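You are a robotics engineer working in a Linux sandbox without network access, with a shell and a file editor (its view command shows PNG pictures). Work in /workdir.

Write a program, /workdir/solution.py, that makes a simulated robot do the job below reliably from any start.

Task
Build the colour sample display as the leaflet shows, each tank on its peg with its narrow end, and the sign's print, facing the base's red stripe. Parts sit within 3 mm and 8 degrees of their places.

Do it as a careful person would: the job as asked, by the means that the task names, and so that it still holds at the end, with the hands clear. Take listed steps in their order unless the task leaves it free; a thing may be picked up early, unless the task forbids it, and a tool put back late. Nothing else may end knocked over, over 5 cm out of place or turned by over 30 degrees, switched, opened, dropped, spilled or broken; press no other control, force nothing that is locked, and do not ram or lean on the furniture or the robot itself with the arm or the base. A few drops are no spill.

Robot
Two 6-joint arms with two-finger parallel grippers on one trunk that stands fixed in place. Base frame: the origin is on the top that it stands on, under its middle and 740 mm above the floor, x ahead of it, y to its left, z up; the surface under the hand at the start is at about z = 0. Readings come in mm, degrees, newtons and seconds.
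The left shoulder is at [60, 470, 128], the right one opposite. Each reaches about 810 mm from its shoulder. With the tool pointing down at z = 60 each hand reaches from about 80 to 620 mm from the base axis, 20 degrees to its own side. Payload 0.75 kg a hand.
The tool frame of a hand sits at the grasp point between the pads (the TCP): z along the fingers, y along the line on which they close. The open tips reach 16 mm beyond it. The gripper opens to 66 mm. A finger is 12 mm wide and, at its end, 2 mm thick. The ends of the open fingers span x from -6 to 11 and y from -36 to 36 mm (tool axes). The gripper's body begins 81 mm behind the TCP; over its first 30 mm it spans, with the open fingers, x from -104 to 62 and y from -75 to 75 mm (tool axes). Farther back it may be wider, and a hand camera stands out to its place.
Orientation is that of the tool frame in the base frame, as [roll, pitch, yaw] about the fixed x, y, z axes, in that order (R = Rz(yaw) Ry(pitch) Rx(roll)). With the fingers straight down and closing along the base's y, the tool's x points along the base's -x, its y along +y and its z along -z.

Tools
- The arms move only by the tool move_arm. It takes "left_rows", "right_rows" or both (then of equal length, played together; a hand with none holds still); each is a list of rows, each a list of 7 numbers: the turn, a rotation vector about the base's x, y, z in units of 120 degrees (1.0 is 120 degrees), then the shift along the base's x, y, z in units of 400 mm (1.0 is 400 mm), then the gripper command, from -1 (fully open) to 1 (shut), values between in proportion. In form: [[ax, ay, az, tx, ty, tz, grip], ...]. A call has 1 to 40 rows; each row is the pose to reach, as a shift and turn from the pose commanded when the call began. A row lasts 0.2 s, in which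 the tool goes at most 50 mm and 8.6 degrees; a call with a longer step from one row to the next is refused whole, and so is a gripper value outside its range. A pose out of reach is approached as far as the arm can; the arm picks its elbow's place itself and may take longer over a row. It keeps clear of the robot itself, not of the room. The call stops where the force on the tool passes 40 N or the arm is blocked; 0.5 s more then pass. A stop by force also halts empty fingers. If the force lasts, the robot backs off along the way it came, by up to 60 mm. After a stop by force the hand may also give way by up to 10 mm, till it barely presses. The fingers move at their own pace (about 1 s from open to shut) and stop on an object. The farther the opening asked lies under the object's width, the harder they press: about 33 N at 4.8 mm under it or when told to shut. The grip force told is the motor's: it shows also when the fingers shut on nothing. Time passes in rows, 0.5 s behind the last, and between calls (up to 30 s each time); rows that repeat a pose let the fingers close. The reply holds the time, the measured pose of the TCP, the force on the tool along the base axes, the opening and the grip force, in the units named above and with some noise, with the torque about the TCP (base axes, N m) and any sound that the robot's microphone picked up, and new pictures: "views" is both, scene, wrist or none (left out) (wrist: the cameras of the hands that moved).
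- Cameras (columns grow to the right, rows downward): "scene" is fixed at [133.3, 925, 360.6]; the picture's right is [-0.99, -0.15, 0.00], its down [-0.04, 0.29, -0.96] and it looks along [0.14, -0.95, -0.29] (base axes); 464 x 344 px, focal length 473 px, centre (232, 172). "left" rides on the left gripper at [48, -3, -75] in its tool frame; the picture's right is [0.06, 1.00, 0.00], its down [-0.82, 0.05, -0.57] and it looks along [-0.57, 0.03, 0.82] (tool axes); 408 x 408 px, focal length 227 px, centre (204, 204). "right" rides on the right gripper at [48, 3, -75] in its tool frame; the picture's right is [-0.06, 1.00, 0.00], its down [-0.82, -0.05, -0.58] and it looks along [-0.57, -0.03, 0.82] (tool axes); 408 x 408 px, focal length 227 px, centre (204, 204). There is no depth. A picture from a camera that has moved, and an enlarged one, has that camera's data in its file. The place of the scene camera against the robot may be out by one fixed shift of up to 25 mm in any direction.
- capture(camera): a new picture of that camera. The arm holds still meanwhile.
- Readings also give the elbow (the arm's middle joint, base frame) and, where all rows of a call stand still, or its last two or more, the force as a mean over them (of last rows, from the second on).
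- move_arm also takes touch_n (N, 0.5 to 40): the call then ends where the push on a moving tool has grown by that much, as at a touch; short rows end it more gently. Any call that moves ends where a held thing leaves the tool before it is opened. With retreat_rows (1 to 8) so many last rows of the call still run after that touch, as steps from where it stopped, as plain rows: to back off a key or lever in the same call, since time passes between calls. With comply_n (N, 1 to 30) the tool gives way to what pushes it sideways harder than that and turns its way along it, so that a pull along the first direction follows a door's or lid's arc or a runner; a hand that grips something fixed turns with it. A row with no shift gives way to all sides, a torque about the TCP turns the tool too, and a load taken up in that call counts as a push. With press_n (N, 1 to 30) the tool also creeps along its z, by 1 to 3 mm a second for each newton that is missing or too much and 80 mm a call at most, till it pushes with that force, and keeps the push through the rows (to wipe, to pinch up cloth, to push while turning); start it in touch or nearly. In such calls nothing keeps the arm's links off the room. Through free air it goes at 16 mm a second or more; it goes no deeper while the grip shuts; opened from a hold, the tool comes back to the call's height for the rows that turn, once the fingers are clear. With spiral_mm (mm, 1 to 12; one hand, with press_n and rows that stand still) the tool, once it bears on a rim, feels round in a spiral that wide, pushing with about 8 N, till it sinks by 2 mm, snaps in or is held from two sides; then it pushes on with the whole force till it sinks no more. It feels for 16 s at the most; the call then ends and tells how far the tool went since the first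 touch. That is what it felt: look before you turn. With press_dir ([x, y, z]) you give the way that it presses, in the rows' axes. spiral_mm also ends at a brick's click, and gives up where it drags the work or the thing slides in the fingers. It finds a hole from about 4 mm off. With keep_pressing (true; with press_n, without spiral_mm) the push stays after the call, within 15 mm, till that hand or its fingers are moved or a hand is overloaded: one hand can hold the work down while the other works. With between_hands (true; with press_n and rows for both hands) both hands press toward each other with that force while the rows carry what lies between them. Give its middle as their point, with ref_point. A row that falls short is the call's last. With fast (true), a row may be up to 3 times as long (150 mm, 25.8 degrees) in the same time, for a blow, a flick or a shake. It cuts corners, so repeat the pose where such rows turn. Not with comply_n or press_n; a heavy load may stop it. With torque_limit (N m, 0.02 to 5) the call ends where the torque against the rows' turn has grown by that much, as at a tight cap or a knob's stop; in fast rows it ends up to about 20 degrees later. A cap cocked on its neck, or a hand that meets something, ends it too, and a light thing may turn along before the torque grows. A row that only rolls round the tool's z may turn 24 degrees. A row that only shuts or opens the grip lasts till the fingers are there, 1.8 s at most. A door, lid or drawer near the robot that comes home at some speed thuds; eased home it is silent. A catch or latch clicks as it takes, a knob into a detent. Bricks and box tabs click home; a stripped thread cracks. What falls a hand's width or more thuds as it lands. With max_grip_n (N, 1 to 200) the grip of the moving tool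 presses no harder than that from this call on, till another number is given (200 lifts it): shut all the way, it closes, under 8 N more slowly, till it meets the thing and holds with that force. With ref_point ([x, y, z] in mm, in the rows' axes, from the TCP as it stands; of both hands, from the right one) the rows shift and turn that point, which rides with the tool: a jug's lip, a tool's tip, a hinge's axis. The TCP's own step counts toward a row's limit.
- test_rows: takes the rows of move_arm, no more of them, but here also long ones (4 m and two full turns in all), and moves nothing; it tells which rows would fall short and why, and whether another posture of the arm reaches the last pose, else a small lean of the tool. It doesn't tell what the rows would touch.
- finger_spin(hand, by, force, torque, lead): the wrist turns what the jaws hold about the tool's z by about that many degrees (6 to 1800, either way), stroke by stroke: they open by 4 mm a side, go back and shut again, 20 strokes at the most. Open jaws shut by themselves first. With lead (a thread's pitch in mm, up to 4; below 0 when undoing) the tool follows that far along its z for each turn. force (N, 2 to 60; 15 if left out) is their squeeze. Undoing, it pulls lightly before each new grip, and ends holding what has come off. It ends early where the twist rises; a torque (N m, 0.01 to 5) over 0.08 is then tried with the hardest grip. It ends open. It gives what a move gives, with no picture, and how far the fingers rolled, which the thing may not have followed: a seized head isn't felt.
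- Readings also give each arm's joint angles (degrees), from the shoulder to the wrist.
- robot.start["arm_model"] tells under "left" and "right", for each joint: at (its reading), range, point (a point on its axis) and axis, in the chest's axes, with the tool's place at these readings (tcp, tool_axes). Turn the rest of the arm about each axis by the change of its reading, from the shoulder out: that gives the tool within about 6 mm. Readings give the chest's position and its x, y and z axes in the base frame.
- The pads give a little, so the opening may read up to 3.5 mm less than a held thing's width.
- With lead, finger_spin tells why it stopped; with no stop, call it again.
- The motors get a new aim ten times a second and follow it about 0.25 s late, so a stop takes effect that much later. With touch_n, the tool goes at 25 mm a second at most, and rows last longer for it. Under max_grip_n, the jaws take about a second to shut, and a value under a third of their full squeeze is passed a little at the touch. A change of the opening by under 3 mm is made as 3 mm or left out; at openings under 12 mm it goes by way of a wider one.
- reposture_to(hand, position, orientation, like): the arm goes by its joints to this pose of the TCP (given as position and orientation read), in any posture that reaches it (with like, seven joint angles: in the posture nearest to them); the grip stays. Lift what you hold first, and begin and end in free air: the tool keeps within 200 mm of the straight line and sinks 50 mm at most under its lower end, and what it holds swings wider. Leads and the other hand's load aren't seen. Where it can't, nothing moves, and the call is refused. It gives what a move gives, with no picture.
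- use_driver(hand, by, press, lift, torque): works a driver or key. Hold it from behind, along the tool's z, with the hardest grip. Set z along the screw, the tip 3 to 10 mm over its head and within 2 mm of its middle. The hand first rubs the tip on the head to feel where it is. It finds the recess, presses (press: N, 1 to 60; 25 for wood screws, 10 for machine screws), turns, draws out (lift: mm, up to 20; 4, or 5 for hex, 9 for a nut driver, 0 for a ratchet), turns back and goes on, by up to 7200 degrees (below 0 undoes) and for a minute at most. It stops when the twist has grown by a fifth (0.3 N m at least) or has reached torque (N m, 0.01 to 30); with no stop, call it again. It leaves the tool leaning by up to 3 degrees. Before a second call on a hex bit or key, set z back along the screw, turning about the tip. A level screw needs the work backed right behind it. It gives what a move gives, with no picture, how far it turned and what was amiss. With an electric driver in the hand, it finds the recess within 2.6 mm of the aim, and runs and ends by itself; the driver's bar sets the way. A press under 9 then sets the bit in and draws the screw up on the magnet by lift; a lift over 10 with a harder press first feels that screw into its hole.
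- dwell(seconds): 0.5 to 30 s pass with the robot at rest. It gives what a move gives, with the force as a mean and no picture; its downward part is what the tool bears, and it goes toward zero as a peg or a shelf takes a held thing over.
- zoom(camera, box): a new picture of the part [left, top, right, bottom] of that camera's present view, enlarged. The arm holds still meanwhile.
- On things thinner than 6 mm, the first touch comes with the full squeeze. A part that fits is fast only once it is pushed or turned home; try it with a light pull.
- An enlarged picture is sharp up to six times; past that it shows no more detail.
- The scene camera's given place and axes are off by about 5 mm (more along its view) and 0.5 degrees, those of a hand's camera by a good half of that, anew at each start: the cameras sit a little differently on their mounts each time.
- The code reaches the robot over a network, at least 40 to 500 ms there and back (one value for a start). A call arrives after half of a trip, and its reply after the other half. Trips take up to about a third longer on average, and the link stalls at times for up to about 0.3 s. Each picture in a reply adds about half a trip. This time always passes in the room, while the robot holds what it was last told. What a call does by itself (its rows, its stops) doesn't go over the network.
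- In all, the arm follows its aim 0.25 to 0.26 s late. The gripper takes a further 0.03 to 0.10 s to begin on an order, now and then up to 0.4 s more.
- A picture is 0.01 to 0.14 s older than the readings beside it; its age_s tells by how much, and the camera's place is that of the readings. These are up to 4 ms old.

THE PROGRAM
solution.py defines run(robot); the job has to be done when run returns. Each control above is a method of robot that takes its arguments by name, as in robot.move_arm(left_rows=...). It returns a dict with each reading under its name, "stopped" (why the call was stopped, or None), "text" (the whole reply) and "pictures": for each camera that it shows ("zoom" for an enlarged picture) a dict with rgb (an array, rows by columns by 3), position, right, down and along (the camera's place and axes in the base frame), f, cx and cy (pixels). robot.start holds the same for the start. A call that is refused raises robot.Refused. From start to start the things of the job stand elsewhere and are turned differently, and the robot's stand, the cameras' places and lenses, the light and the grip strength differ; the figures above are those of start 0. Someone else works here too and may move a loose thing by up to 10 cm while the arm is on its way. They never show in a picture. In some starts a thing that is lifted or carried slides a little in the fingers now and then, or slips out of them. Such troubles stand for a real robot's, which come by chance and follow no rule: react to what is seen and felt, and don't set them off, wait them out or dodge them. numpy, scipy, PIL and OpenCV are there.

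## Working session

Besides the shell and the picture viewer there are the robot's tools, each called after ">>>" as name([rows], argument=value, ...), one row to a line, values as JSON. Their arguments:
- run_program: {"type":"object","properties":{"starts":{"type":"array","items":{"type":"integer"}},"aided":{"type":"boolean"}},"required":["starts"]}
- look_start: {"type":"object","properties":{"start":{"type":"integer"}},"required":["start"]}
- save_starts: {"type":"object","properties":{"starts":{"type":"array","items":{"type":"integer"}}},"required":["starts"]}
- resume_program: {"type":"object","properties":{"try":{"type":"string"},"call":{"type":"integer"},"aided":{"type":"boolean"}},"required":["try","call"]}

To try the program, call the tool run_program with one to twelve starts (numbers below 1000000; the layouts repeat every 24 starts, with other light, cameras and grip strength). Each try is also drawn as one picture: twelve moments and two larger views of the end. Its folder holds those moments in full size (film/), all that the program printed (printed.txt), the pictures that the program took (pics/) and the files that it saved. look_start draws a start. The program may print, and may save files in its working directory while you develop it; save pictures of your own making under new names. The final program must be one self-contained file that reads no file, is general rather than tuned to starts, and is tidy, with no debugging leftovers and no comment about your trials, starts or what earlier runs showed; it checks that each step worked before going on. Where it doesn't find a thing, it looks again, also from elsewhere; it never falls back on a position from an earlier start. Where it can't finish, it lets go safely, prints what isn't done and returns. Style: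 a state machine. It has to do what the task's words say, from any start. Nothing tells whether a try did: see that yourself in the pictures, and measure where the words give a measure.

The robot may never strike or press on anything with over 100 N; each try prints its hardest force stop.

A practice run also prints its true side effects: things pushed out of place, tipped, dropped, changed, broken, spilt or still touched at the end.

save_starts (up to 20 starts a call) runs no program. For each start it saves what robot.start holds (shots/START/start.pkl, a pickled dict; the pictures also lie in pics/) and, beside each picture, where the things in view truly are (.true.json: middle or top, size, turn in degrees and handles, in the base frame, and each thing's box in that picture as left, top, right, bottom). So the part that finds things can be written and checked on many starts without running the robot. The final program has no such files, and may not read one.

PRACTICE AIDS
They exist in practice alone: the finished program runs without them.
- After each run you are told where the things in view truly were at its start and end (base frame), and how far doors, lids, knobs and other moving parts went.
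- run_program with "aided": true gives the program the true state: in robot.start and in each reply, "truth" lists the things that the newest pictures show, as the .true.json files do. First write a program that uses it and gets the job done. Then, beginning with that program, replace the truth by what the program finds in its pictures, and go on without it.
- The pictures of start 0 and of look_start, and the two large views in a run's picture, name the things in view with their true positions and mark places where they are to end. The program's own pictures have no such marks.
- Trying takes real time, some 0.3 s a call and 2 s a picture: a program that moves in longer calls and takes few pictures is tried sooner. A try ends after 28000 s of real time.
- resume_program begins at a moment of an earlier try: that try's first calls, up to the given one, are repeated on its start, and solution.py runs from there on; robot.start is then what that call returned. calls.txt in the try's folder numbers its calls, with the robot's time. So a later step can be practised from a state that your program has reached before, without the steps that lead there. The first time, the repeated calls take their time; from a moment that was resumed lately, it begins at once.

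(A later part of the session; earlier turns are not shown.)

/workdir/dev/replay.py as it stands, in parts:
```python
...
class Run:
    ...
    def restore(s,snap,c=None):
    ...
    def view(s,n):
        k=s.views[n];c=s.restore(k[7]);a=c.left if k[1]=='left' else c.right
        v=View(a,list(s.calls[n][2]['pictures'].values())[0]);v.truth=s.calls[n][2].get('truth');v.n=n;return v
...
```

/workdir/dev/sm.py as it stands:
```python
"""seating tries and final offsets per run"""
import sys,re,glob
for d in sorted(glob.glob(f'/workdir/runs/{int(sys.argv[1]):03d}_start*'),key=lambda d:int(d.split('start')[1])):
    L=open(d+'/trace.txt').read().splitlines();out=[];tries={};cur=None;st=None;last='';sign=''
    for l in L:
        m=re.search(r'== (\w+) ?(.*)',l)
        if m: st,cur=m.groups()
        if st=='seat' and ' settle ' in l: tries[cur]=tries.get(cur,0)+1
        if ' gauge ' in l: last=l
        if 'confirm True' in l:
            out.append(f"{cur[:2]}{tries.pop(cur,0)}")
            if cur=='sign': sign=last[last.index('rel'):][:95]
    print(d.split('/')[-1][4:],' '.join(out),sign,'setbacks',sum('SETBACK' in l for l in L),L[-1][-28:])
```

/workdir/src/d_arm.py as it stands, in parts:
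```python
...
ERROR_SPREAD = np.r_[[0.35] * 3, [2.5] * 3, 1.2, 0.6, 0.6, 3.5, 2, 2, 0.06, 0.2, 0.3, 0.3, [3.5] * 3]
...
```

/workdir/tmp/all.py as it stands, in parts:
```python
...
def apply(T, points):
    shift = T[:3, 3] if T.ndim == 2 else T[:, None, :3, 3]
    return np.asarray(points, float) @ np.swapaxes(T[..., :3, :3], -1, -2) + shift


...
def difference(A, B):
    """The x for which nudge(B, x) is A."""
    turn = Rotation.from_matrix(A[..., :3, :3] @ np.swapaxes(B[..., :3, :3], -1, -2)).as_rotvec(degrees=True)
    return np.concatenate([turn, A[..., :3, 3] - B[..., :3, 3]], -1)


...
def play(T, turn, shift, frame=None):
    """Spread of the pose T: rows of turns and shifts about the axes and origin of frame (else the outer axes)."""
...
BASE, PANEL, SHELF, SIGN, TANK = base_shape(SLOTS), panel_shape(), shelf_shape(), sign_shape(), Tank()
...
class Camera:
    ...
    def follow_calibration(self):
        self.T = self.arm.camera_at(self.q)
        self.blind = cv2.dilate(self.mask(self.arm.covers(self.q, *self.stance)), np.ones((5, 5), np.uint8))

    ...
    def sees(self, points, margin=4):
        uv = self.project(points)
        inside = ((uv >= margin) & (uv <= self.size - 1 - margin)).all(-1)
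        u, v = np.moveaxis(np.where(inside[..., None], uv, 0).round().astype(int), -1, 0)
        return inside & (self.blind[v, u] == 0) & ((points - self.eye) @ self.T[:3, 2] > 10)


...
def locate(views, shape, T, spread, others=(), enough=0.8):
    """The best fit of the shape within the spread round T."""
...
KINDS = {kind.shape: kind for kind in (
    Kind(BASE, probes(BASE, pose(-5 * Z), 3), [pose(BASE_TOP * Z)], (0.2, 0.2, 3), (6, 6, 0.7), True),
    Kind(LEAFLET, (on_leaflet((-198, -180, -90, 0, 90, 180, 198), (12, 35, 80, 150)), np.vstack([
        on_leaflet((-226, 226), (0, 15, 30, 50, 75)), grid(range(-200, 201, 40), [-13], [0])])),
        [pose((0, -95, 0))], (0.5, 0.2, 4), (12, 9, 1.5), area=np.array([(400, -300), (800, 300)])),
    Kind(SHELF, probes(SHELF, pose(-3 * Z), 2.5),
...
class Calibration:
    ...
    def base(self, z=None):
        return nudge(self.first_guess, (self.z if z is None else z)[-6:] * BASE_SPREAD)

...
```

```bash
cd /workdir/dev; python3 sm.py 18; for s in 0 1 2 3 4 5 6 7 20 21 22 23; do echo "-- $s"; grep -E "SETBACK|FORCED" ../runs/018_start$s/trace.txt | cut -c1-130 | head -24; done
```

```text
start0 si1 si1 sh8 sh2 bl1 pu1 bl2 wh2 re1 or1 ye1 gr1 si4 rel [ 0.2 -0.  -0.1 -0.1 -0.1  0. ] true (array([-0.8,  0.2,  0. ]), 0) 0.8s setbacks 7 [942 1738s] END 13 cpu 483
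start1 si1 si1 sh1 sh1 bl1 pu1 bl1 wh1 re1 or1 ye1 gr1 si2 rel [ 0.   0.  -0.1 -0.2  0.  -0. ] true (array([-0.2,  0.7,  0. ]), 0) 1.2s setbacks 5 [749 1281s] END 13 cpu 317
start2   setbacks 6 [163 369s] END 0 cpu 134
start3 si1 si1 sh1 sh1 bl1 pu1 bl1 wh1 re1 or1 ye1 gr1 si2 rel [ 0.3  0.1 -0.1 -0.2  0.9  0.1] true (array([-0.1,  0.2,  0. ]), 0) 0.7s setbacks 3 [711 1361s] END 13 cpu 295
start4 si15 si12 sh2 sh1 bl1 pu1 wh3 re1 or1 ye1 gr3 si2 rel [ 0.5 -0.4  0.1  0.4  0.2 -0. ] true (array([7.7, 0.6, 0. ]), 0) 2.1s setbacks 34 [1462 2668s] END 12 cpu 911
start5 si1 si1 sh1 sh1 bl1 pu1 bl1 wh1 re2 or1 ye1 gr1 si4 rel [ 0.4  0.3 -0.  -0.4  0.5  0.2] true (array([-0.4, -1. ,  0. ]), 0) 1.2s setbacks 6 [779 1454s] END 13 cpu 298
start6 si1 si1 sh1 sh1 bl1 pu1 bl1 wh1 re2 or1 ye1 gr1 si1 rel [-0.2 -0.1 -0.  -0.1 -0.3 -0.4] true (array([-0.7,  0.4,  0. ]), 0) 1.4s setbacks 4 [783 1306s] END 13 cpu 308
start7 si1 si1 sh1 sh1 bl1 pu1 bl1 wh1 re1 or1 ye1 gr1 si2 rel [ 0.5 -0.2 -0.1 -0.2  0.7  0.2] true (array([-1.3,  0.2,  0. ]), 0) 0.8s setbacks 3 [734 1269s] END 13 cpu 288
start20 si1 si1 sh1 sh1 bl1 pu1 bl1 wh1 re1 or1 ye1 gr1 si3 rel [-0.6 -0.1 -0.  -0.6  0.1 -0.2] true (array([-1.7,  0.6,  0. ]), 0) 0.8s setbacks 3 [613 954s] END 13 cpu 189
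start21 si1 si1 sh1 sh1 bl1 pu1 bl1 wh1 re1 or1 ye1 gr1 si2 rel [-0.3 -0.1  0.2  0.1 -0.1 -0. ] true (array([ 0.7, -0.5,  0. ]), 0) 1.2s setbacks 5 [791 1461s] END 13 cpu 344
start22 si1 si1 sh1 sh2 bl1 pu1 bl1 wh2 re1 or1 ye1 gr1 si2 rel [ 0.9  0.5  0.2 -0.8  2.   0.2] true (array([-1.,  1.,  0.]), 0) 2.0s setbacks 5 [761 1412s] END 13 cpu 342
start23 si1 si2 sh1 sh1 bl1 pu1 bl1 wh1 or1 ye1 gr1 si3 rel [ 0.7 -0.1  0.1 -0.   0.   0. ] true (array([-0.8,  0. ,  0. ]), 0) 1.0s setbacks 13 [762 1439s] END 12 cpu 393
-- 0
[291 531s] !!! SETBACK the part does not go in openings [65.5, 55.2]
[294 541s] !!! SETBACK stopped in row 10 (right hand): the held thing left the tool; the commanded pose is now the measured one op
[309 571s] !!! SETBACK stopped in row 5 (right hand): the held thing left the tool; the commanded pose is now the measured one ope
[451 821s] FORCED DROP purple tank [ 298.6 -350.6   94.2] y-85.1 t6.0
[453 824s] !!! SETBACK the part has left the fingers openings [65.9, 0.0]
[505 908s] FORCED DROP black tank [ 407.1 -444.4   96.7] y106.5 t7.7
[507 910s] !!! SETBACK the part has left the fingers openings [65.9, 0.0]
[526 968s] !!! SETBACK the part has shifted too far for this hold openings [65.9, 50.6]
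[794 1466s] FORCED DROP green tank [ 231.  -285.2   94.4] y-68.4 t25.6
[796 1470s] !!! SETBACK the part has left the fingers openings [65.9, 0.0]
-- 1
[152 282s] !!! SETBACK the fingers did not get round the part openings [64.7, 66.1]
[402 682s] FORCED DROP white tank [ 480.5 -257.4   90.7] y-99.5 t16.6
[404 685s] !!! SETBACK the part has left the fingers openings [44.1, 0.0]
[509 866s] FORCED DROP orange tank [ 183.1 -286.7  122.3] y-86.8 t21.0
[511 868s] !!! SETBACK the part has left the fingers openings [44.1, 0.0]
[547 944s] !!! SETBACK stopped in row 1 (right hand): the held thing left the tool; the commanded pose is now the measured one ope
[624 1079s] FORCED DROP yellow tank [ 433.4 -468.4  125.7] y-111.8 t16.1
[626 1082s] !!! SETBACK the part has left the fingers openings [44.1, 0.0]
-- 2
[76 190s] !!! SETBACK stopped in row 5 (left hand): the held thing left the tool; the commanded pose is now the measured one openi
[121 274s] !!! SETBACK it was not found openings [66.0, 66.0]
[125 284s] !!! SETBACK there is no way to take it to its place openings [66.0, 66.0]
[156 348s] !!! SETBACK there is no way to take it to its place openings [66.0, 66.0]
[159 354s] !!! SETBACK there is no way to take it to its place openings [66.0, 66.0]
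[161 358s] !!! SETBACK there is no way to take it to its place openings [66.0, 66.0]
-- 3
[446 853s] FORCED DROP orange tank [ 400.9 -477.5  101. ] y125.0 t17.5
[448 856s] !!! SETBACK the part has left the fingers openings [66.1, 0.0]
[493 942s] FORCED DROP yellow tank [ 594.9 -307.    72.1] y-153.4 t8.7
[495 945s] !!! SETBACK the part has left the fingers openings [66.1, 0.0]
[543 1036s] FORCED DROP green tank [ 244.5 -359.9  126.6] y45.3 t28.4
[545 1039s] !!! SETBACK the part has left the fingers openings [66.1, 0.0]
-- 4
[213 358s] !!! SETBACK the part does not go in openings [5.2, 66.1]
[320 466s] !!! SETBACK the part does not go in openings [5.2, 66.1]
[480 685s] !!! SETBACK the part does not go in openings [65.5, 5.2]
[617 859s] !!! SETBACK the part is not home openings [65.5, 66.1]
[709 1006s] !!! SETBACK the part is not where it was openings [66.1, 44.1]
[716 1033s] !!! SETBACK the part is not where it was openings [66.1, 44.1]
[723 1061s] !!! SETBACK the part is not where it was openings [66.1, 44.1]
[730 1088s] !!! SETBACK the part is not where it was openings [66.1, 44.1]
[737 1114s] !!! SETBACK the part is not where it was openings [66.1, 44.1]
[750 1150s] !!! SETBACK stopped in row 5 (right hand): the held thing left the tool; the commanded pose is now the measured one op
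[767 1186s] FORCED DROP blue tank [ 376.8 -370.5  115.4] y-20.1 t7.6
[769 1188s] !!! SETBACK the part has left the fingers openings [66.1, 0.0]
[837 1329s] !!! SETBACK the part is not where it was openings [44.1, 44.1]
[880 1421s] !!! SETBACK row 5 (row 5: the arm would meet the robot's body; short by 5.0 mm and 0.0 degrees) openings [44.1, 44.1]
[887 1444s] !!! SETBACK the part is not where it was openings [44.1, 44.1]
[894 1469s] !!! SETBACK the part is not where it was openings [44.1, 44.1]
[928 1542s] !!! SETBACK the part is not where it was openings [44.1, 44.1]
[939 1577s] !!! SETBACK the part has shifted too far for this hold openings [44.1, 66.1]
[947 1610s] !!! SETBACK the part is not where it was openings [44.1, 44.1]
[955 1637s] !!! SETBACK the part is not where it was openings [44.1, 44.1]
[962 1652s] !!! SETBACK the part is not where it was openings [44.1, 44.1]
[971 1677s] !!! SETBACK the part is not where it was openings [44.1, 44.1]
[979 1701s] !!! SETBACK the part is not where it was openings [44.1, 44.1]
[988 1727s] !!! SETBACK the part is not where it was openings [44.1, 44.1]
-- 5
[161 324s] !!! SETBACK stopped in row 1 (right hand): the held thing left the tool; the commanded pose is now the measured one ope
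[169 338s] !!! SETBACK the fingers did not get round the part openings [21.0, 65.8]
[283 543s] !!! SETBACK the part is not where it was openings [66.0, 45.0]
[301 580s] FORCED DROP purple tank [ 504.4 -258.4  104.4] y-115.3 t7.8
[303 584s] !!! SETBACK the part has left the fingers openings [66.0, 0.0]
[437 842s] FORCED DROP white tank [ 244.  -320.7  117. ] y-122.0 t24.2
[439 845s] !!! SETBACK the part has left the fingers openings [66.0, 0.0]
[644 1215s] FORCED DROP green tank [ 543.9 -385.9   91. ] y64.1 t41.0
[646 1218s] !!! SETBACK the part has left the fingers openings [44.8, 0.0]
-- 6
[293 490s] FORCED DROP purple tank [ 483.7 -264.2   91.1] y-76.7 t17.1
[295 493s] !!! SETBACK the part has left the fingers openings [66.1, 0.0]
[437 735s] FORCED DROP red tank [ 346.9 -431.8  104.4] y3.9 t18.2
[439 737s] !!! SETBACK the part has left the fingers openings [66.1, 0.0]
[456 776s] !!! SETBACK the fingers did not shut on the part openings [66.1, 35.7]
[544 904s] FORCED DROP orange tank [ 317.1 -302.2  121.2] y-179.4 t26.0
[546 906s] !!! SETBACK the part has left the fingers openings [44.8, 0.0]
-- 7
[247 444s] FORCED DROP blue tank [429.5  -4.   87.5] y-95.2 t6.4
[249 446s] !!! SETBACK the part has left the fingers openings [0.0, 65.9]
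[297 525s] FORCED DROP purple tank [ 527.8 -383.   126. ] y82.6 t29.7
[299 527s] !!! SETBACK the part has left the fingers openings [45.0, 0.0]
[492 875s] FORCED DROP orange tank [ 611.1 -181.1   99.9] y13.7 t20.1
[494 877s] !!! SETBACK the part has left the fingers openings [44.2, 0.0]
-- 20
[227 412s] FORCED DROP blue tank [ 337.  -361.9   78.8] y-93.3 t17.3
[229 414s] !!! SETBACK the part has left the fingers openings [66.1, 0.0]
[285 488s] FORCED DROP purple tank [ 466.1 -370.9   97.4] y131.9 t10.1
[287 490s] !!! SETBACK the part has left the fingers openings [66.1, 0.0]
[448 723s] FORCED DROP orange tank [  87.8 -322.7   97.8] y-20.0 t3.7
[450 725s] !!! SETBACK the part has left the fingers openings [66.1, 0.0]
-- 21
[314 581s] FORCED DROP black tank [ 88.5 -76.7 104.3] y-20.6 t21.7
[316 583s] !!! SETBACK the part has left the fingers openings [0.0, 65.9]
[369 693s] FORCED DROP white tank [158.  -71.5  91.6] y175.9 t9.2
[371 695s] !!! SETBACK the part has left the fingers openings [0.0, 65.9]
[380 724s] !!! SETBACK the part is not where it was openings [44.1, 65.9]
[531 991s] !!! SETBACK the fingers did not shut on the part openings [0.0, 44.7]
[586 1096s] FORCED DROP yellow tank [ 526.8 -350.6  117.2] y115.5 t24.0
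[588 1098s] !!! SETBACK the part has left the fingers openings [44.7, 0.0]
-- 22
[362 662s] !!! SETBACK the fingers did not shut on the part openings [44.9, 0.0]
[383 704s] !!! SETBACK the part has shifted too far for this hold openings [44.9, 28.1]
[460 831s] FORCED DROP red tank [ 345.3 -297.2  101.8] y-91.2 t12.9
[462 834s] !!! SETBACK the part has left the fingers openings [44.9, 0.0]
[599 1094s] FORCED DROP yellow tank [431.8 -66.2 103.5] y-86.4 t24.2
[601 1098s] !!! SETBACK the part has left the fingers openings [44.9, 0.0]
[673 1255s] FORCED DROP green tank [  59.7 -193.    87.9] y-43.7 t14.3
[675 1258s] !!! SETBACK the part has left the fingers openings [44.6, 0.0]
-- 23
[266 522s] !!! SETBACK stopped in row 5 (right hand): the held thing left the tool; the commanded pose is now the measured one ope
[284 574s] !!! SETBACK stopped in row 7 (right hand): the held thing left the tool; the commanded pose is now the measured one ope
[358 713s] FORCED DROP purple tank [ 539.5 -483.2   91.7] y77.3 t21.4
[360 715s] !!! SETBACK the part has left the fingers openings [66.0, 0.0]
[443 854s] FORCED DROP white tank [ 437.  -576.1  127.2] y-132.9 t17.7
[445 857s] !!! SETBACK the part has left the fingers openings [66.0, 0.0]
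[459 893s] !!! SETBACK the fingers did not shut on the part openings [66.0, 0.0]
[531 1011s] FORCED DROP red tank [ 284.6 -592.6  104.4] y-16.3 t19.9
[533 1014s] !!! SETBACK the part has left the fingers openings [66.0, 0.0]
[554 1060s] !!! SETBACK stopped in row 3 (right hand): the held thing left the tool; the commanded pose is now the measured one op
[565 1093s] !!! SETBACK the part is not where it was openings [66.0, 65.7]
[568 1097s] !!! SETBACK there is no way to take it to its place openings [66.0, 65.7]
[570 1109s] !!! SETBACK there is no way to take it to its place openings [66.0, 65.7]
[572 1127s] !!! SETBACK there is no way to take it to its place openings [66.0, 65.7]
[574 1142s] !!! SETBACK there is no way to take it to its place openings [66.0, 65.7]
[576 1149s] !!! SETBACK there is no way to take it to its place openings [66.0, 65.7]
```

```bash
cd /workdir/dev; head -60 ../runs/018_start4/trace.txt | cut -c1-220
```

```text
[0 0s] == survey 
[25 41s] == calibrate 
[54 131s]  calibrated right True 11 [298.8 -23.   20. ] y-82.9 t0.1
[74 172s]  calibrated left True 11 [297.9 -22.4  20. ] y-82.8 t0.1
[74 172s] == take_stock 
[74 172s]  walls [ 785. -630.]
[74 172s]  identify leaflet [574.4  -9.5   0.9] y-89.4 t0.1 3.3s
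[74 172s] == find_rack 
[74 172s]  identify stock [317.2 347.5  17.7] y-86.4 t1.3 2.3s
[78 188s]  recognise stock True [317.1 346.4  18.5] y-86.8 t0.4 d [-0.9 -0.3 -0.4 -0.2 -1.1  0.8] q [0.81, 0.51] 1.4s
[78 188s]  identify shelf [ 391.8 -222.4   22.2] y1.9 t4.2 0.9s
[78 188s]  identify shelf [409.7 225.8  25.1] y-175.6 t0.4 1.2s
[78 188s]  identify blue tank [ 353.9 -389.3   -0. ] y-18.3 t0.0 5.4s
[78 188s]  identify purple tank [ 566.4 -355.8    0. ] y-84.9 t0.0 1.2s
[78 188s]  identify red tank [ 509.5 -411.7   -0. ] y80.6 t0.0 1.6s
[78 188s]  identify orange tank [ 434.9 -327.4   -0. ] y-70.2 t0.0 1.3s
[78 188s]  identify yellow tank [ 302.  -489.1    0. ] y-166.9 t0.0 1.3s
[78 188s]  identify green tank [ 278.7 -308.5    0. ] y136.3 t0.0 6.8s
[78 188s]  identify black tank [ 197.9 -399.1   -0. ] y-13.7 t0.0 6.4s
[78 188s]  identify white tank [ 468.4 -109.9   -0. ] y-129.0 t0.0 8.2s
[78 188s] == find_part side panel
[80 222s]  recognise side panel True [325.5 344.8  20.4] y-86.9 t0.4 d [-0.5 -0.1 -0.1 -0.5 -2.1  1.9] q [0.85] 0.1s
[80 222s]  plan ('2.0', 'left', 'D', 6, array([ 0.,  2., 51.]), 'lean 0', 'goal [292.5  91.8  19.7]') 0.3s
[80 222s] == pick side panel
[83 225s]  recognise side panel True [325.4 343.8  20.5] y-86.6 t0.8 d [ 0.  -0.4  0.2 -0.2 -1.1  0. ] q [0.92] 0.0s
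[86 230s]   settle 2 steps, off 1.2 F 2.3
[87 230s]   closed 5.2
[89 234s]  plan ('0.8', 'left', 'D', 6, array([ 0. ,  2.4, 52. ]), 'lean 0', 'goal [292.5  91.8  19.7]') 0.1s
[89 234s] == seat side panel
[92 241s]   observer True 1.7s
[94 241s]   gauge a0.82/60/0.9 a0.87/297/6.5 q 0.81/346 slid [-0.5  3.1 -0.  -5.4 -1.  -2.1] rel [-3.2 -0.1  0.2 -1.4 -7.5 77.3] true (array([-1.6,  1.2, 74.5]), 3) 1.7s
[97 245s]   gauge a0.94/67/1.6 a0.85/264/6.7 q 0.85/341 slid [-0.1 -0.5 -0.1  4.1  0.2 -1.7] rel [ 0.4  0.   0.2  0.7  5.1 23.2] true (array([ 0.1,  7. , 22.5]), 0) 1.1s
[101 251s]   settle 4 steps, off 1.4 F -4.3
[107 257s]   press 6 steps [-1.1 -1.2  0. ] 0.7 F [ 0.7  2.2 10.3]
[109 257s]   gauge a0.92/53/2.8 a0.85/222/4.6 q 0.86/288 slid [-0.1  1.6 -0.1 -1.5 -0.3  1.6] rel [-1.6  0.1  0.   0.8 -3.8  3. ] true (array([0.4, 0.9, 0.5]), 1) 0.8s
[110 260s]   press 1 steps [-3.5 -2.1  0. ] 2.8 F [-1.7 -2.5 14.7]
[112 260s]   gauge a0.93/57/1.9 a0.88/213/4.8 q 0.81/248 slid [ 0.5  0.9 -0.3 -0.7  0.3  0.6] rel [-2.2  0.4 -0.2  1.2 -4.5  3.3] true (array([1.4, 0.8, 0.5]), 1) 0.4s
[112 260s]   press 0 steps [-4.8 -1.7  0. ] 3.3 F [-1.7 -2.5 14.7]
[114 260s]   gauge a0.93/57/1.7 a0.88/213/4.8 q 0.80/243 slid [ 0.6  0.3 -0.3 -0.1  0.3  0.2] rel [-2.4  0.4 -0.2  1.3 -4.9  3.4] true (array([1.4, 0.8, 0.5]), 1) 0.3s
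[114 260s]   press 0 steps [-5.2 -1.9  0. ] 3.5 F [-1.7 -2.5 14.7]
[116 260s]   gauge a0.93/56/1.6 a0.88/214/4.9 q 0.81/245 slid [ 0.6  0.1 -0.3 -0.   0.3 -0. ] rel [-2.4  0.4 -0.2  1.3 -5.1  3.4] true (array([1.4, 0.8, 0.5]), 1) 0.4s
[116 260s]   press 0 steps [-5.4 -1.9  0. ] 3.4 F [-1.7 -2.5 14.7]
[118 260s]   gauge a0.93/56/1.7 a0.89/215/5.0 q 0.80/244 slid [ 0.7  0.  -0.3 -0.   0.4 -0. ] rel [-2.4  0.4 -0.1  1.3 -5.1  3.4] true (array([1.4, 0.8, 0.5]), 1) 0.4s
[122 266s]   gauge a0.90/36/0.4 a0.86/264/6.9 q 0.85/340 slid [ 0.3 -2.4  0.   3.6  0.1 -2.4] rel [ 2.1 -0.9  0.5  1.7  3.5 23.2] true (array([ 0.8,  4.9, 22.5]), 2) 1.2s
[124 270s]   settle 2 steps, off 1.5 F -1.6
[128 274s]   press 4 steps [ 0.1 -0.7  0. ] 13.4 F [-2.1  1.2  5.9]
[130 274s]   gauge a0.94/62/1.1 a0.78/211/3.7 q 0.87/350 slid [-0.1  0.5  0.  -0.3 -0.3  0.7] rel [-0.5 -0.3  0.1  0.4 -0.6 14.7] true (array([-0.4,  3. , 12.5]), 0) 0.8s
[134 278s]   gauge a0.94/64/1.2 a0.86/264/5.9 q 0.83/332 slid [-0.  -1.1  0.   1.2 -0.2 -0.9] rel [ 0.9 -0.2  0.2  0.5  1.5 24.9] true (array([ 0.7,  3.9, 24.5]), 1) 0.9s
[142 288s]   settle 8 steps, off 0.4 F 1.7
[150 296s]   press 8 steps [-1.1 -1.8  0. ] 0.0 F [-5.7  7.1  7.3]
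[152 296s]   gauge a0.92/55/2.4 a0.74/180/1.6 q 0.81/243 slid [ 0.1  2.1 -0.  -3.5 -0.3  2.5] rel [-2.   0.4 -0.1  1.1 -4.8  3.1] true (array([1.4, 0.8, 0.5]), 1) 1.2s
[154 300s]   press 2 steps [-4.7 -2.5  0. ] 3.2 F [-3.2 -4.3 14.8]
[156 300s]   gauge a0.93/57/1.0 a0.89/213/4.5 q 0.78/223 slid [ 0.8  0.6 -0.1 -0.6  0.5  0.4] rel [-2.3  0.5 -0.2  1.6 -5.2  3.5] true (array([1.4, 0.8, 0.5]), 2) 0.5s
[156 300s]   press 0 steps [-5.5 -2.1  0. ] 3.5 F [-3.2 -4.3 14.8]
[158 300s]   gauge a0.93/56/0.9 a0.89/211/4.5 q 0.79/226 slid [ 0.8  0.1 -0.  -0.1  0.5 -0. ] rel [-2.3  0.5 -0.2  1.5 -5.1  3.5] true (array([1.4, 0.8, 0.5]), 2) 0.4s
[158 300s]   press 0 steps [-5.4 -2.   0. ] 3.5 F [-3.2 -4.3 14.8]
[160 300s]   gauge a0.93/56/0.8 a0.89/213/4.7 q 0.77/221 slid [ 0.8  0.1 -0.  -0.1  0.4  0. ] rel [-2.3  0.4 -0.2  1.5 -5.1  3.5] true (array([1.4, 0.8, 0.5]), 1) 0.4s
[160 300s]   press 0 steps [-5.4 -2.   0. ] 3.5 F [-3.2 -4.3 14.8]
[162 300s]   gauge a0.93/56/0.8 a0.89/212/4.7 q 0.75/217 slid [ 0.7  0.2 -0.  -0.1  0.3  0.1] rel [-2.4  0.3 -0.2  1.5 -5.2  3.5] true (array([1.4, 0.8, 0.5]), 1) 0.5s
[166 307s]   gauge a0.90/37/0.4 a0.88/261/6.8 q 0.85/337 slid [ 0.3 -1.9  0.   2.1  0.1 -1.6] rel [ 2.  -0.7  0.1  1.4  1.9 25.2] true (array([ 0.7,  3.9, 23.5]), 2) 1.7s
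```

```bash
cd /workdir/dev; sed -n 10,16p ../src/d_arm.py; cat g3.py; cat > c4.py <<'E'
"""base error as each view sees it, with the final calibration"""
from replay import *
for run in sys.argv[1:]:
    R=Run(run);snap=next(s for s in R.states if s[1]=='take_stock');n_end=snap[2];snap=snap[3]
    c=R.restore(snap);B=c.base.T;print(run,[a.errors/ERROR_SPREAD for a in c.arms],sep='\n')
    for n in sorted(R.views):
        if n>n_end: break
        v=R.view(n)
        for a,d in zip(c.arms,snap['arms']): a.errors=d['errors'];a.wood=d['wood']
        v.follow_calibration()
        if v.sees(apply(B,KINDS[BASE].inside)).mean()<0.4: continue
        f=locate([v],BASE,B,play(B,1.5,5))
        print(n,v.arm.name,v.q.round(),f'q {f.quality:.2f} {f.found:.0f}',difference(f.T,B),np.sqrt(np.diag(f.covariance)))
E
python3 c4.py 18_4
```

```text
TRAIL = np.array([0.31, 0.6, 0.45, 0.15, 0.16, 0.4])
FRICTION = np.array([0.25, 0.58, 0.33, 0.05, 0.08, 0.18])
MOST_SLACK, MOST_TURN = np.array([0.5, 2.0, 0.9, 0.6, 0.4, 0.4]), 0.7
TOUCH_FORCE, PRESS_FORCE = 2.0, 7.0
ERROR_SPREAD = np.r_[[0.35] * 3, [2.5] * 3, 1.2, 0.6, 0.6, 3.5, 2, 2, 0.06, 0.2, 0.3, 0.3, [3.5] * 3]
UNCALIBRATED_SLOP, MAX_OPENING = 25.0, 66.0
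ROW_SHIFT, ROW_TURN, MAX_ROWS = 38.0, 8.0, 40
"""draws the gaugings RUN:CALL"""
from replay import *
import lib
from r10 import true_rel
CAP={}
_rel=lib.relate
def rel(s,sp,x,o,r):
    out=_rel(s,sp,x,o,r);CAP['l']=(s,out[0],o,out[2]);return out
lib.relate=rel
def regauge(R,n):
    k=2 if n-1 in R.views and R.views[n-1][1]!=R.views[n][1] else 1
    V=[R.view(i) for i in range(n-k+1,n+1)];c=R.cell;part=R.part
    m=[m for m in R.measures if m[4]==n]
    if m: part=c.things[m[0][1]]
    place=c.base.T@part.place
    if abs(yaw_of(inv(place)@part.body[1]))>90: place=place@HALF_TURN
    sp=expect_slide(part) if part.holder else play(place,2.5,(1.5,1.5,3))
    return V,part,Gauge(c).gauge(part,place,V,sp)
if __name__=='__main__':
  ims=[];S=int(os.environ.get('S',520));RR={}
  for a in sys.argv[1:]:
    run,n=a.split(':');n=int(n);R=RR.get(run) or RR.setdefault(run,Run(run))
    V,part,G=regauge(R,n);s,x,o,ag=CAP['l']
    print(a,'q %.2f'%G.fit.quality,'off',np.array([G.lowest,G.height,G.aside,G.adrift]),'turn',difference(inv(G.place)@G.T,np.eye(4))[:3],'true',true_rel(R,n,part,R.cell,G.T),'\n  x',x[1:].round(1).tolist() if os.environ.get('X') else '')
    for v in V:
        B=[(sh,motion(sg@x,o)@T) for w,sh,T,ot,sg in s if w is v]
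        ims.append(cv2.resize(draw(v,B,2,[t.body for t in R.cell.tanks if t.seated and t is not part]),(S,S),interpolation=cv2.INTER_AREA))
  W=min(len(ims),max(1,1600//S))
  while len(ims)%W: ims.append(0*ims[0])
  cv2.imwrite('/workdir/tmp/o.png',np.vstack([np.hstack(ims[i:i+W]) for i in range(0,len(ims),W)])[...,::-1])
18_4
[array([ 0.46, -1.43, -0.02, -1.27, -0.08, -1.52, -1.04, -0.43,  0.24,  0.67,  0.64,  0.2 , -0.05, -0.18, -0.09, -0.38,  0.23,  0.2 ,  0.04]), array([ 1.46, -2.08,  0.08,  1.71,  0.35,  2.54, -0.44,  0.02, -0.25,  0.85, -0.11,  0.68, -0.1 , -4.22, -0.72,  0.42, -0.23, -0.21,  0.27])]
2 left [ 41.   7.  58.  29. 107. 107.] q 0.93 225 [ 0.06 -0.08 -0.1   0.07 -0.11 -0.39] [0.42 0.62 0.15 0.3  0.39 1.04]
4 left [ 18.  13.  61.  31.  83. 125.] q 0.87 145 [ 0.22 -0.23 -0.03 -0.26 -0.83  0.55] [0.61 0.56 0.35 0.63 2.38 1.84]
9 left [ 38.   6.  49.  28. 111. 145.] q 0.79 148 [-0.52  0.32 -0.02  0.34 -0.39  0.2 ] [0.89 1.4  0.23 0.43 0.49 1.64]
11 left [ 31.   9.  62.  26. 114.  93.] q 0.80 138 [ 0.52  0.33 -0.12  0.8  -0.72  0.95] [0.82 1.17 0.19 0.33 0.43 1.62]
15 right [ 24.   3.  74.  22. 114.  86.] q 0.87 149 [-0.81 -0.35 -0.12  0.22 -0.78  4.18] [0.76 1.09 0.25 0.37 0.32 1.29]
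17 right [ 13. -18.  95.  32.  92. 102.] q 0.91 167 [-0.42  0.18 -0.09 -1.13  4.31 -8.14] [0.76 0.95 0.19 0.37 0.61 1.22]
21 right [ 36.  28.  32.  32. 109.  93.] q 0.89 200 [-0.75  0.01 -0.27 -2.17  2.78 -8.8 ] [0.52 0.65 0.18 0.42 0.52 1.05]
23 right [ 26. -18.  78.   3.  93. 152.] q 0.83 159 [-0.1   0.5   0.02 -3.81  1.43 -8.16] [0.4  1.01 0.26 0.39 0.63 1.34]
27 right [ 83.  -7. 118. -47.  46.  65.] q 0.89 223 [ 0.25 -0.63 -0.11  2.38  7.15 -4.43] [0.21 0.15 0.19 0.32 0.18 0.35]
29 right [  34.   27.   54.   30.  103. -158.] q 0.88 251 [ 0.12  0.34 -0.2  -6.09  5.65 -7.14] [0.22 0.33 0.15 0.31 0.2  0.6 ]
31 right [  25.   42.   48.   45.  108. -139.] q 0.89 273 [ 0.39  0.53 -0.55 -6.99  7.82 -4.92] [0.13 0.18 0.14 0.49 0.28 0.46]
33 right [  12.    5.  108.   52.   80. -142.] q 0.85 201 [ 0.53  0.37 -0.75 -5.56  9.65 -6.07] [0.13 0.29 0.2  0.36 0.59 0.45]
35 right [  84.   -4.  100.  -29.   68. -134.] q 0.82 289 [-0.06  0.68  0.27  0.16  4.55 -6.4 ] [0.41 0.27 0.12 0.17 0.4  0.41]
38 right [  82.   35.   54.  -28.  100. -144.] q 0.94 302 [-0.09  0.75  0.01  1.63  1.34 -7.11] [0.33 0.26 0.06 0.13 0.31 0.46]
42 right [  88.    0.  109.  -41.   58. -114.] q 0.81 324 [ 1.63  0.76  0.62  0.59 -1.72 -2.48] [0.41 0.29 0.09 0.15 0.46 0.3 ]
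46 right [   6.   -5.  128.   61.   74. -106.] q 0.84 183 [ 0.08  0.06 -0.83 -5.28  8.23 -6.52] [0.13 0.29 0.2  0.31 0.61 0.32]
48 right [ 15. -27. 135.  54.  62. -90.] q 0.91 189 [ 0.26 -0.48 -0.84  0.93  8.96 -4.86] [0.17 0.34 0.17 0.21 0.63 0.5 ]
50 right [  12.  -35.  155.   71.   55. -103.] q 0.89 222 [ 0.23 -0.11 -0.71 -0.45  8.02 -6.14] [0.17 0.19 0.17 0.31 0.85 0.52]
52 right [  13.  -12.  141.   72.   61. -130.] q 0.89 199 [-0.08  0.23 -1.09 -5.3   7.17 -8.74] [0.1  0.18 0.14 0.22 0.48 0.24]
54 right [ 38.  36.  51.  28. 102.  55.] q 0.89 269 [-0.41 -0.5  -0.29 -3.12  5.14 -8.29] [0.19 0.35 0.11 0.18 0.27 0.32]
56 left [  31.   11.  101.   50.   66. -138.] q 0.89 278 [-0.13  0.25 -0.01  0.19  0.15 -0.52] [0.12 0.21 0.14 0.2  0.24 0.31]
60 left [ 80.  -7. 123. -43.  28. -89.] q 0.95 328 [0.13 0.22 0.12 0.26 0.   0.84] [0.1  0.3  0.08 0.12 0.14 0.3 ]
63 left [100. -30. 152. -83.  38. 106.] q 0.93 248 [-0.06 -0.22  0.04  1.13 -1.25 -0.74] [0.12 0.16 0.15 0.53 0.6  0.45]
65 left [ 68. -31. 132.  -5.  31.  43.] q 0.92 245 [-0.08 -0.23 -0.07  0.6  -0.06 -0.42] [0.16 0.3  0.14 0.29 0.46 0.6 ]
67 left [  18.   16.  100.   57.   79. -140.] q 0.91 253 [-0.18  0.21  0.1  -0.52 -0.78 -0.64] [0.12 0.16 0.15 0.38 0.61 0.41]
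69 left [  33.   40.   46.   41.  101. -137.] q 0.92 246 [-0.01 -0.02 -0.04 -0.92 -0.1  -0.16] [0.24 0.15 0.15 0.46 0.19 0.52]
71 left [  40.   38.   56.   37.   92. -121.] q 0.84 274 [-0.08 -0.24 -0.1   0.11 -0.23 -0.24] [0.16 0.12 0.13 0.27 0.13 0.27]
74 left [ 92. -18. 125. -49.  45. -74.] q 0.91 306 [ 0.17  0.37  0.02 -0.57  0.43  0.32] [0.15 0.31 0.11 0.21 0.21 0.55]
```

```bash
cd /workdir; ls; ls src dev runs | head -150; wc -l src/*.py
```

```text
dev
pics
runs
shots
solution.py
src
start0
tmp
dev:
build.py
c1.py
c2.py
c3.py
c4.py
d1.py
d2.py
d3.py
e1.py
ed.py
f1.py
f2.py
fake.py
g1.py
g2.py
g3.py
g_base.py
g_panel.py
g_shelf.py
g_tank.py
k0.py
l1.py
lib.py
log.py
m1.py
mkres.py
p1.py
p2.py
q1.py
q2.py
q3.py
r1.py
r10.py
r11.py
r2.py
r3.py
r4.py
r5.py
r6.py
r7.py
r8.py
r9.py
rec.py
replay.py
res.py
s1.py
s2.py
s3.py
s4.py
s5.py
s6.py
sm.py
t1.py
t2.py
t3.py
t4.py
t5.py
t6.py
t7.py
u1.py
u2.py
u3.py
u4.py
u5.py
u6.py
u7.py
v0.py
x1.py
x2.py
x3.py
x4.py
x5.py
x6.py
x7.py
x8.py
x9.py
y1.py

runs:
002_start1
004_start0
005_start0
006_start0
006_start24
007_start0
008_start0
009_start0
010_start0
010_start1
010_start2
010_start3
010_start4
010_start5
011_start0
011_start1
011_start10
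011_start11
011_start2
011_start3
011_start4
011_start5
011_start6
011_start7
011_start8
011_start9
012_start12
012_start13
012_start14
012_start15
012_start16
012_start17
012_start18
012_start19
012_start20
012_start21
012_start22
012_start23
013_start0
014_start0
014_start1
014_start2
014_start3
014_start4
014_start5
014_start6
014_start7
015_start6
016_start10
016_start11
016_start12
016_start13
016_start14
016_start15
016_start16
016_start17
016_start18
016_start19
016_start8
016_start9
017_start0
017_start10
017_start13
017_start17
017_start18
017_start2
018_start0
018_start1
018_start2
018_start20
   124 src/a_geom.py
   215 src/b_shapes.py
   282 src/c_fit.py
   324 src/d_arm.py
   169 src/e_find.py
   200 src/f_cell.py
    57 src/g_calibrate.py
   256 src/h_scout.py
   249 src/i_plan.py
   139 src/j_gauge.py
   177 src/k_hands.py
   169 src/l_builder.py
  2361 total
```

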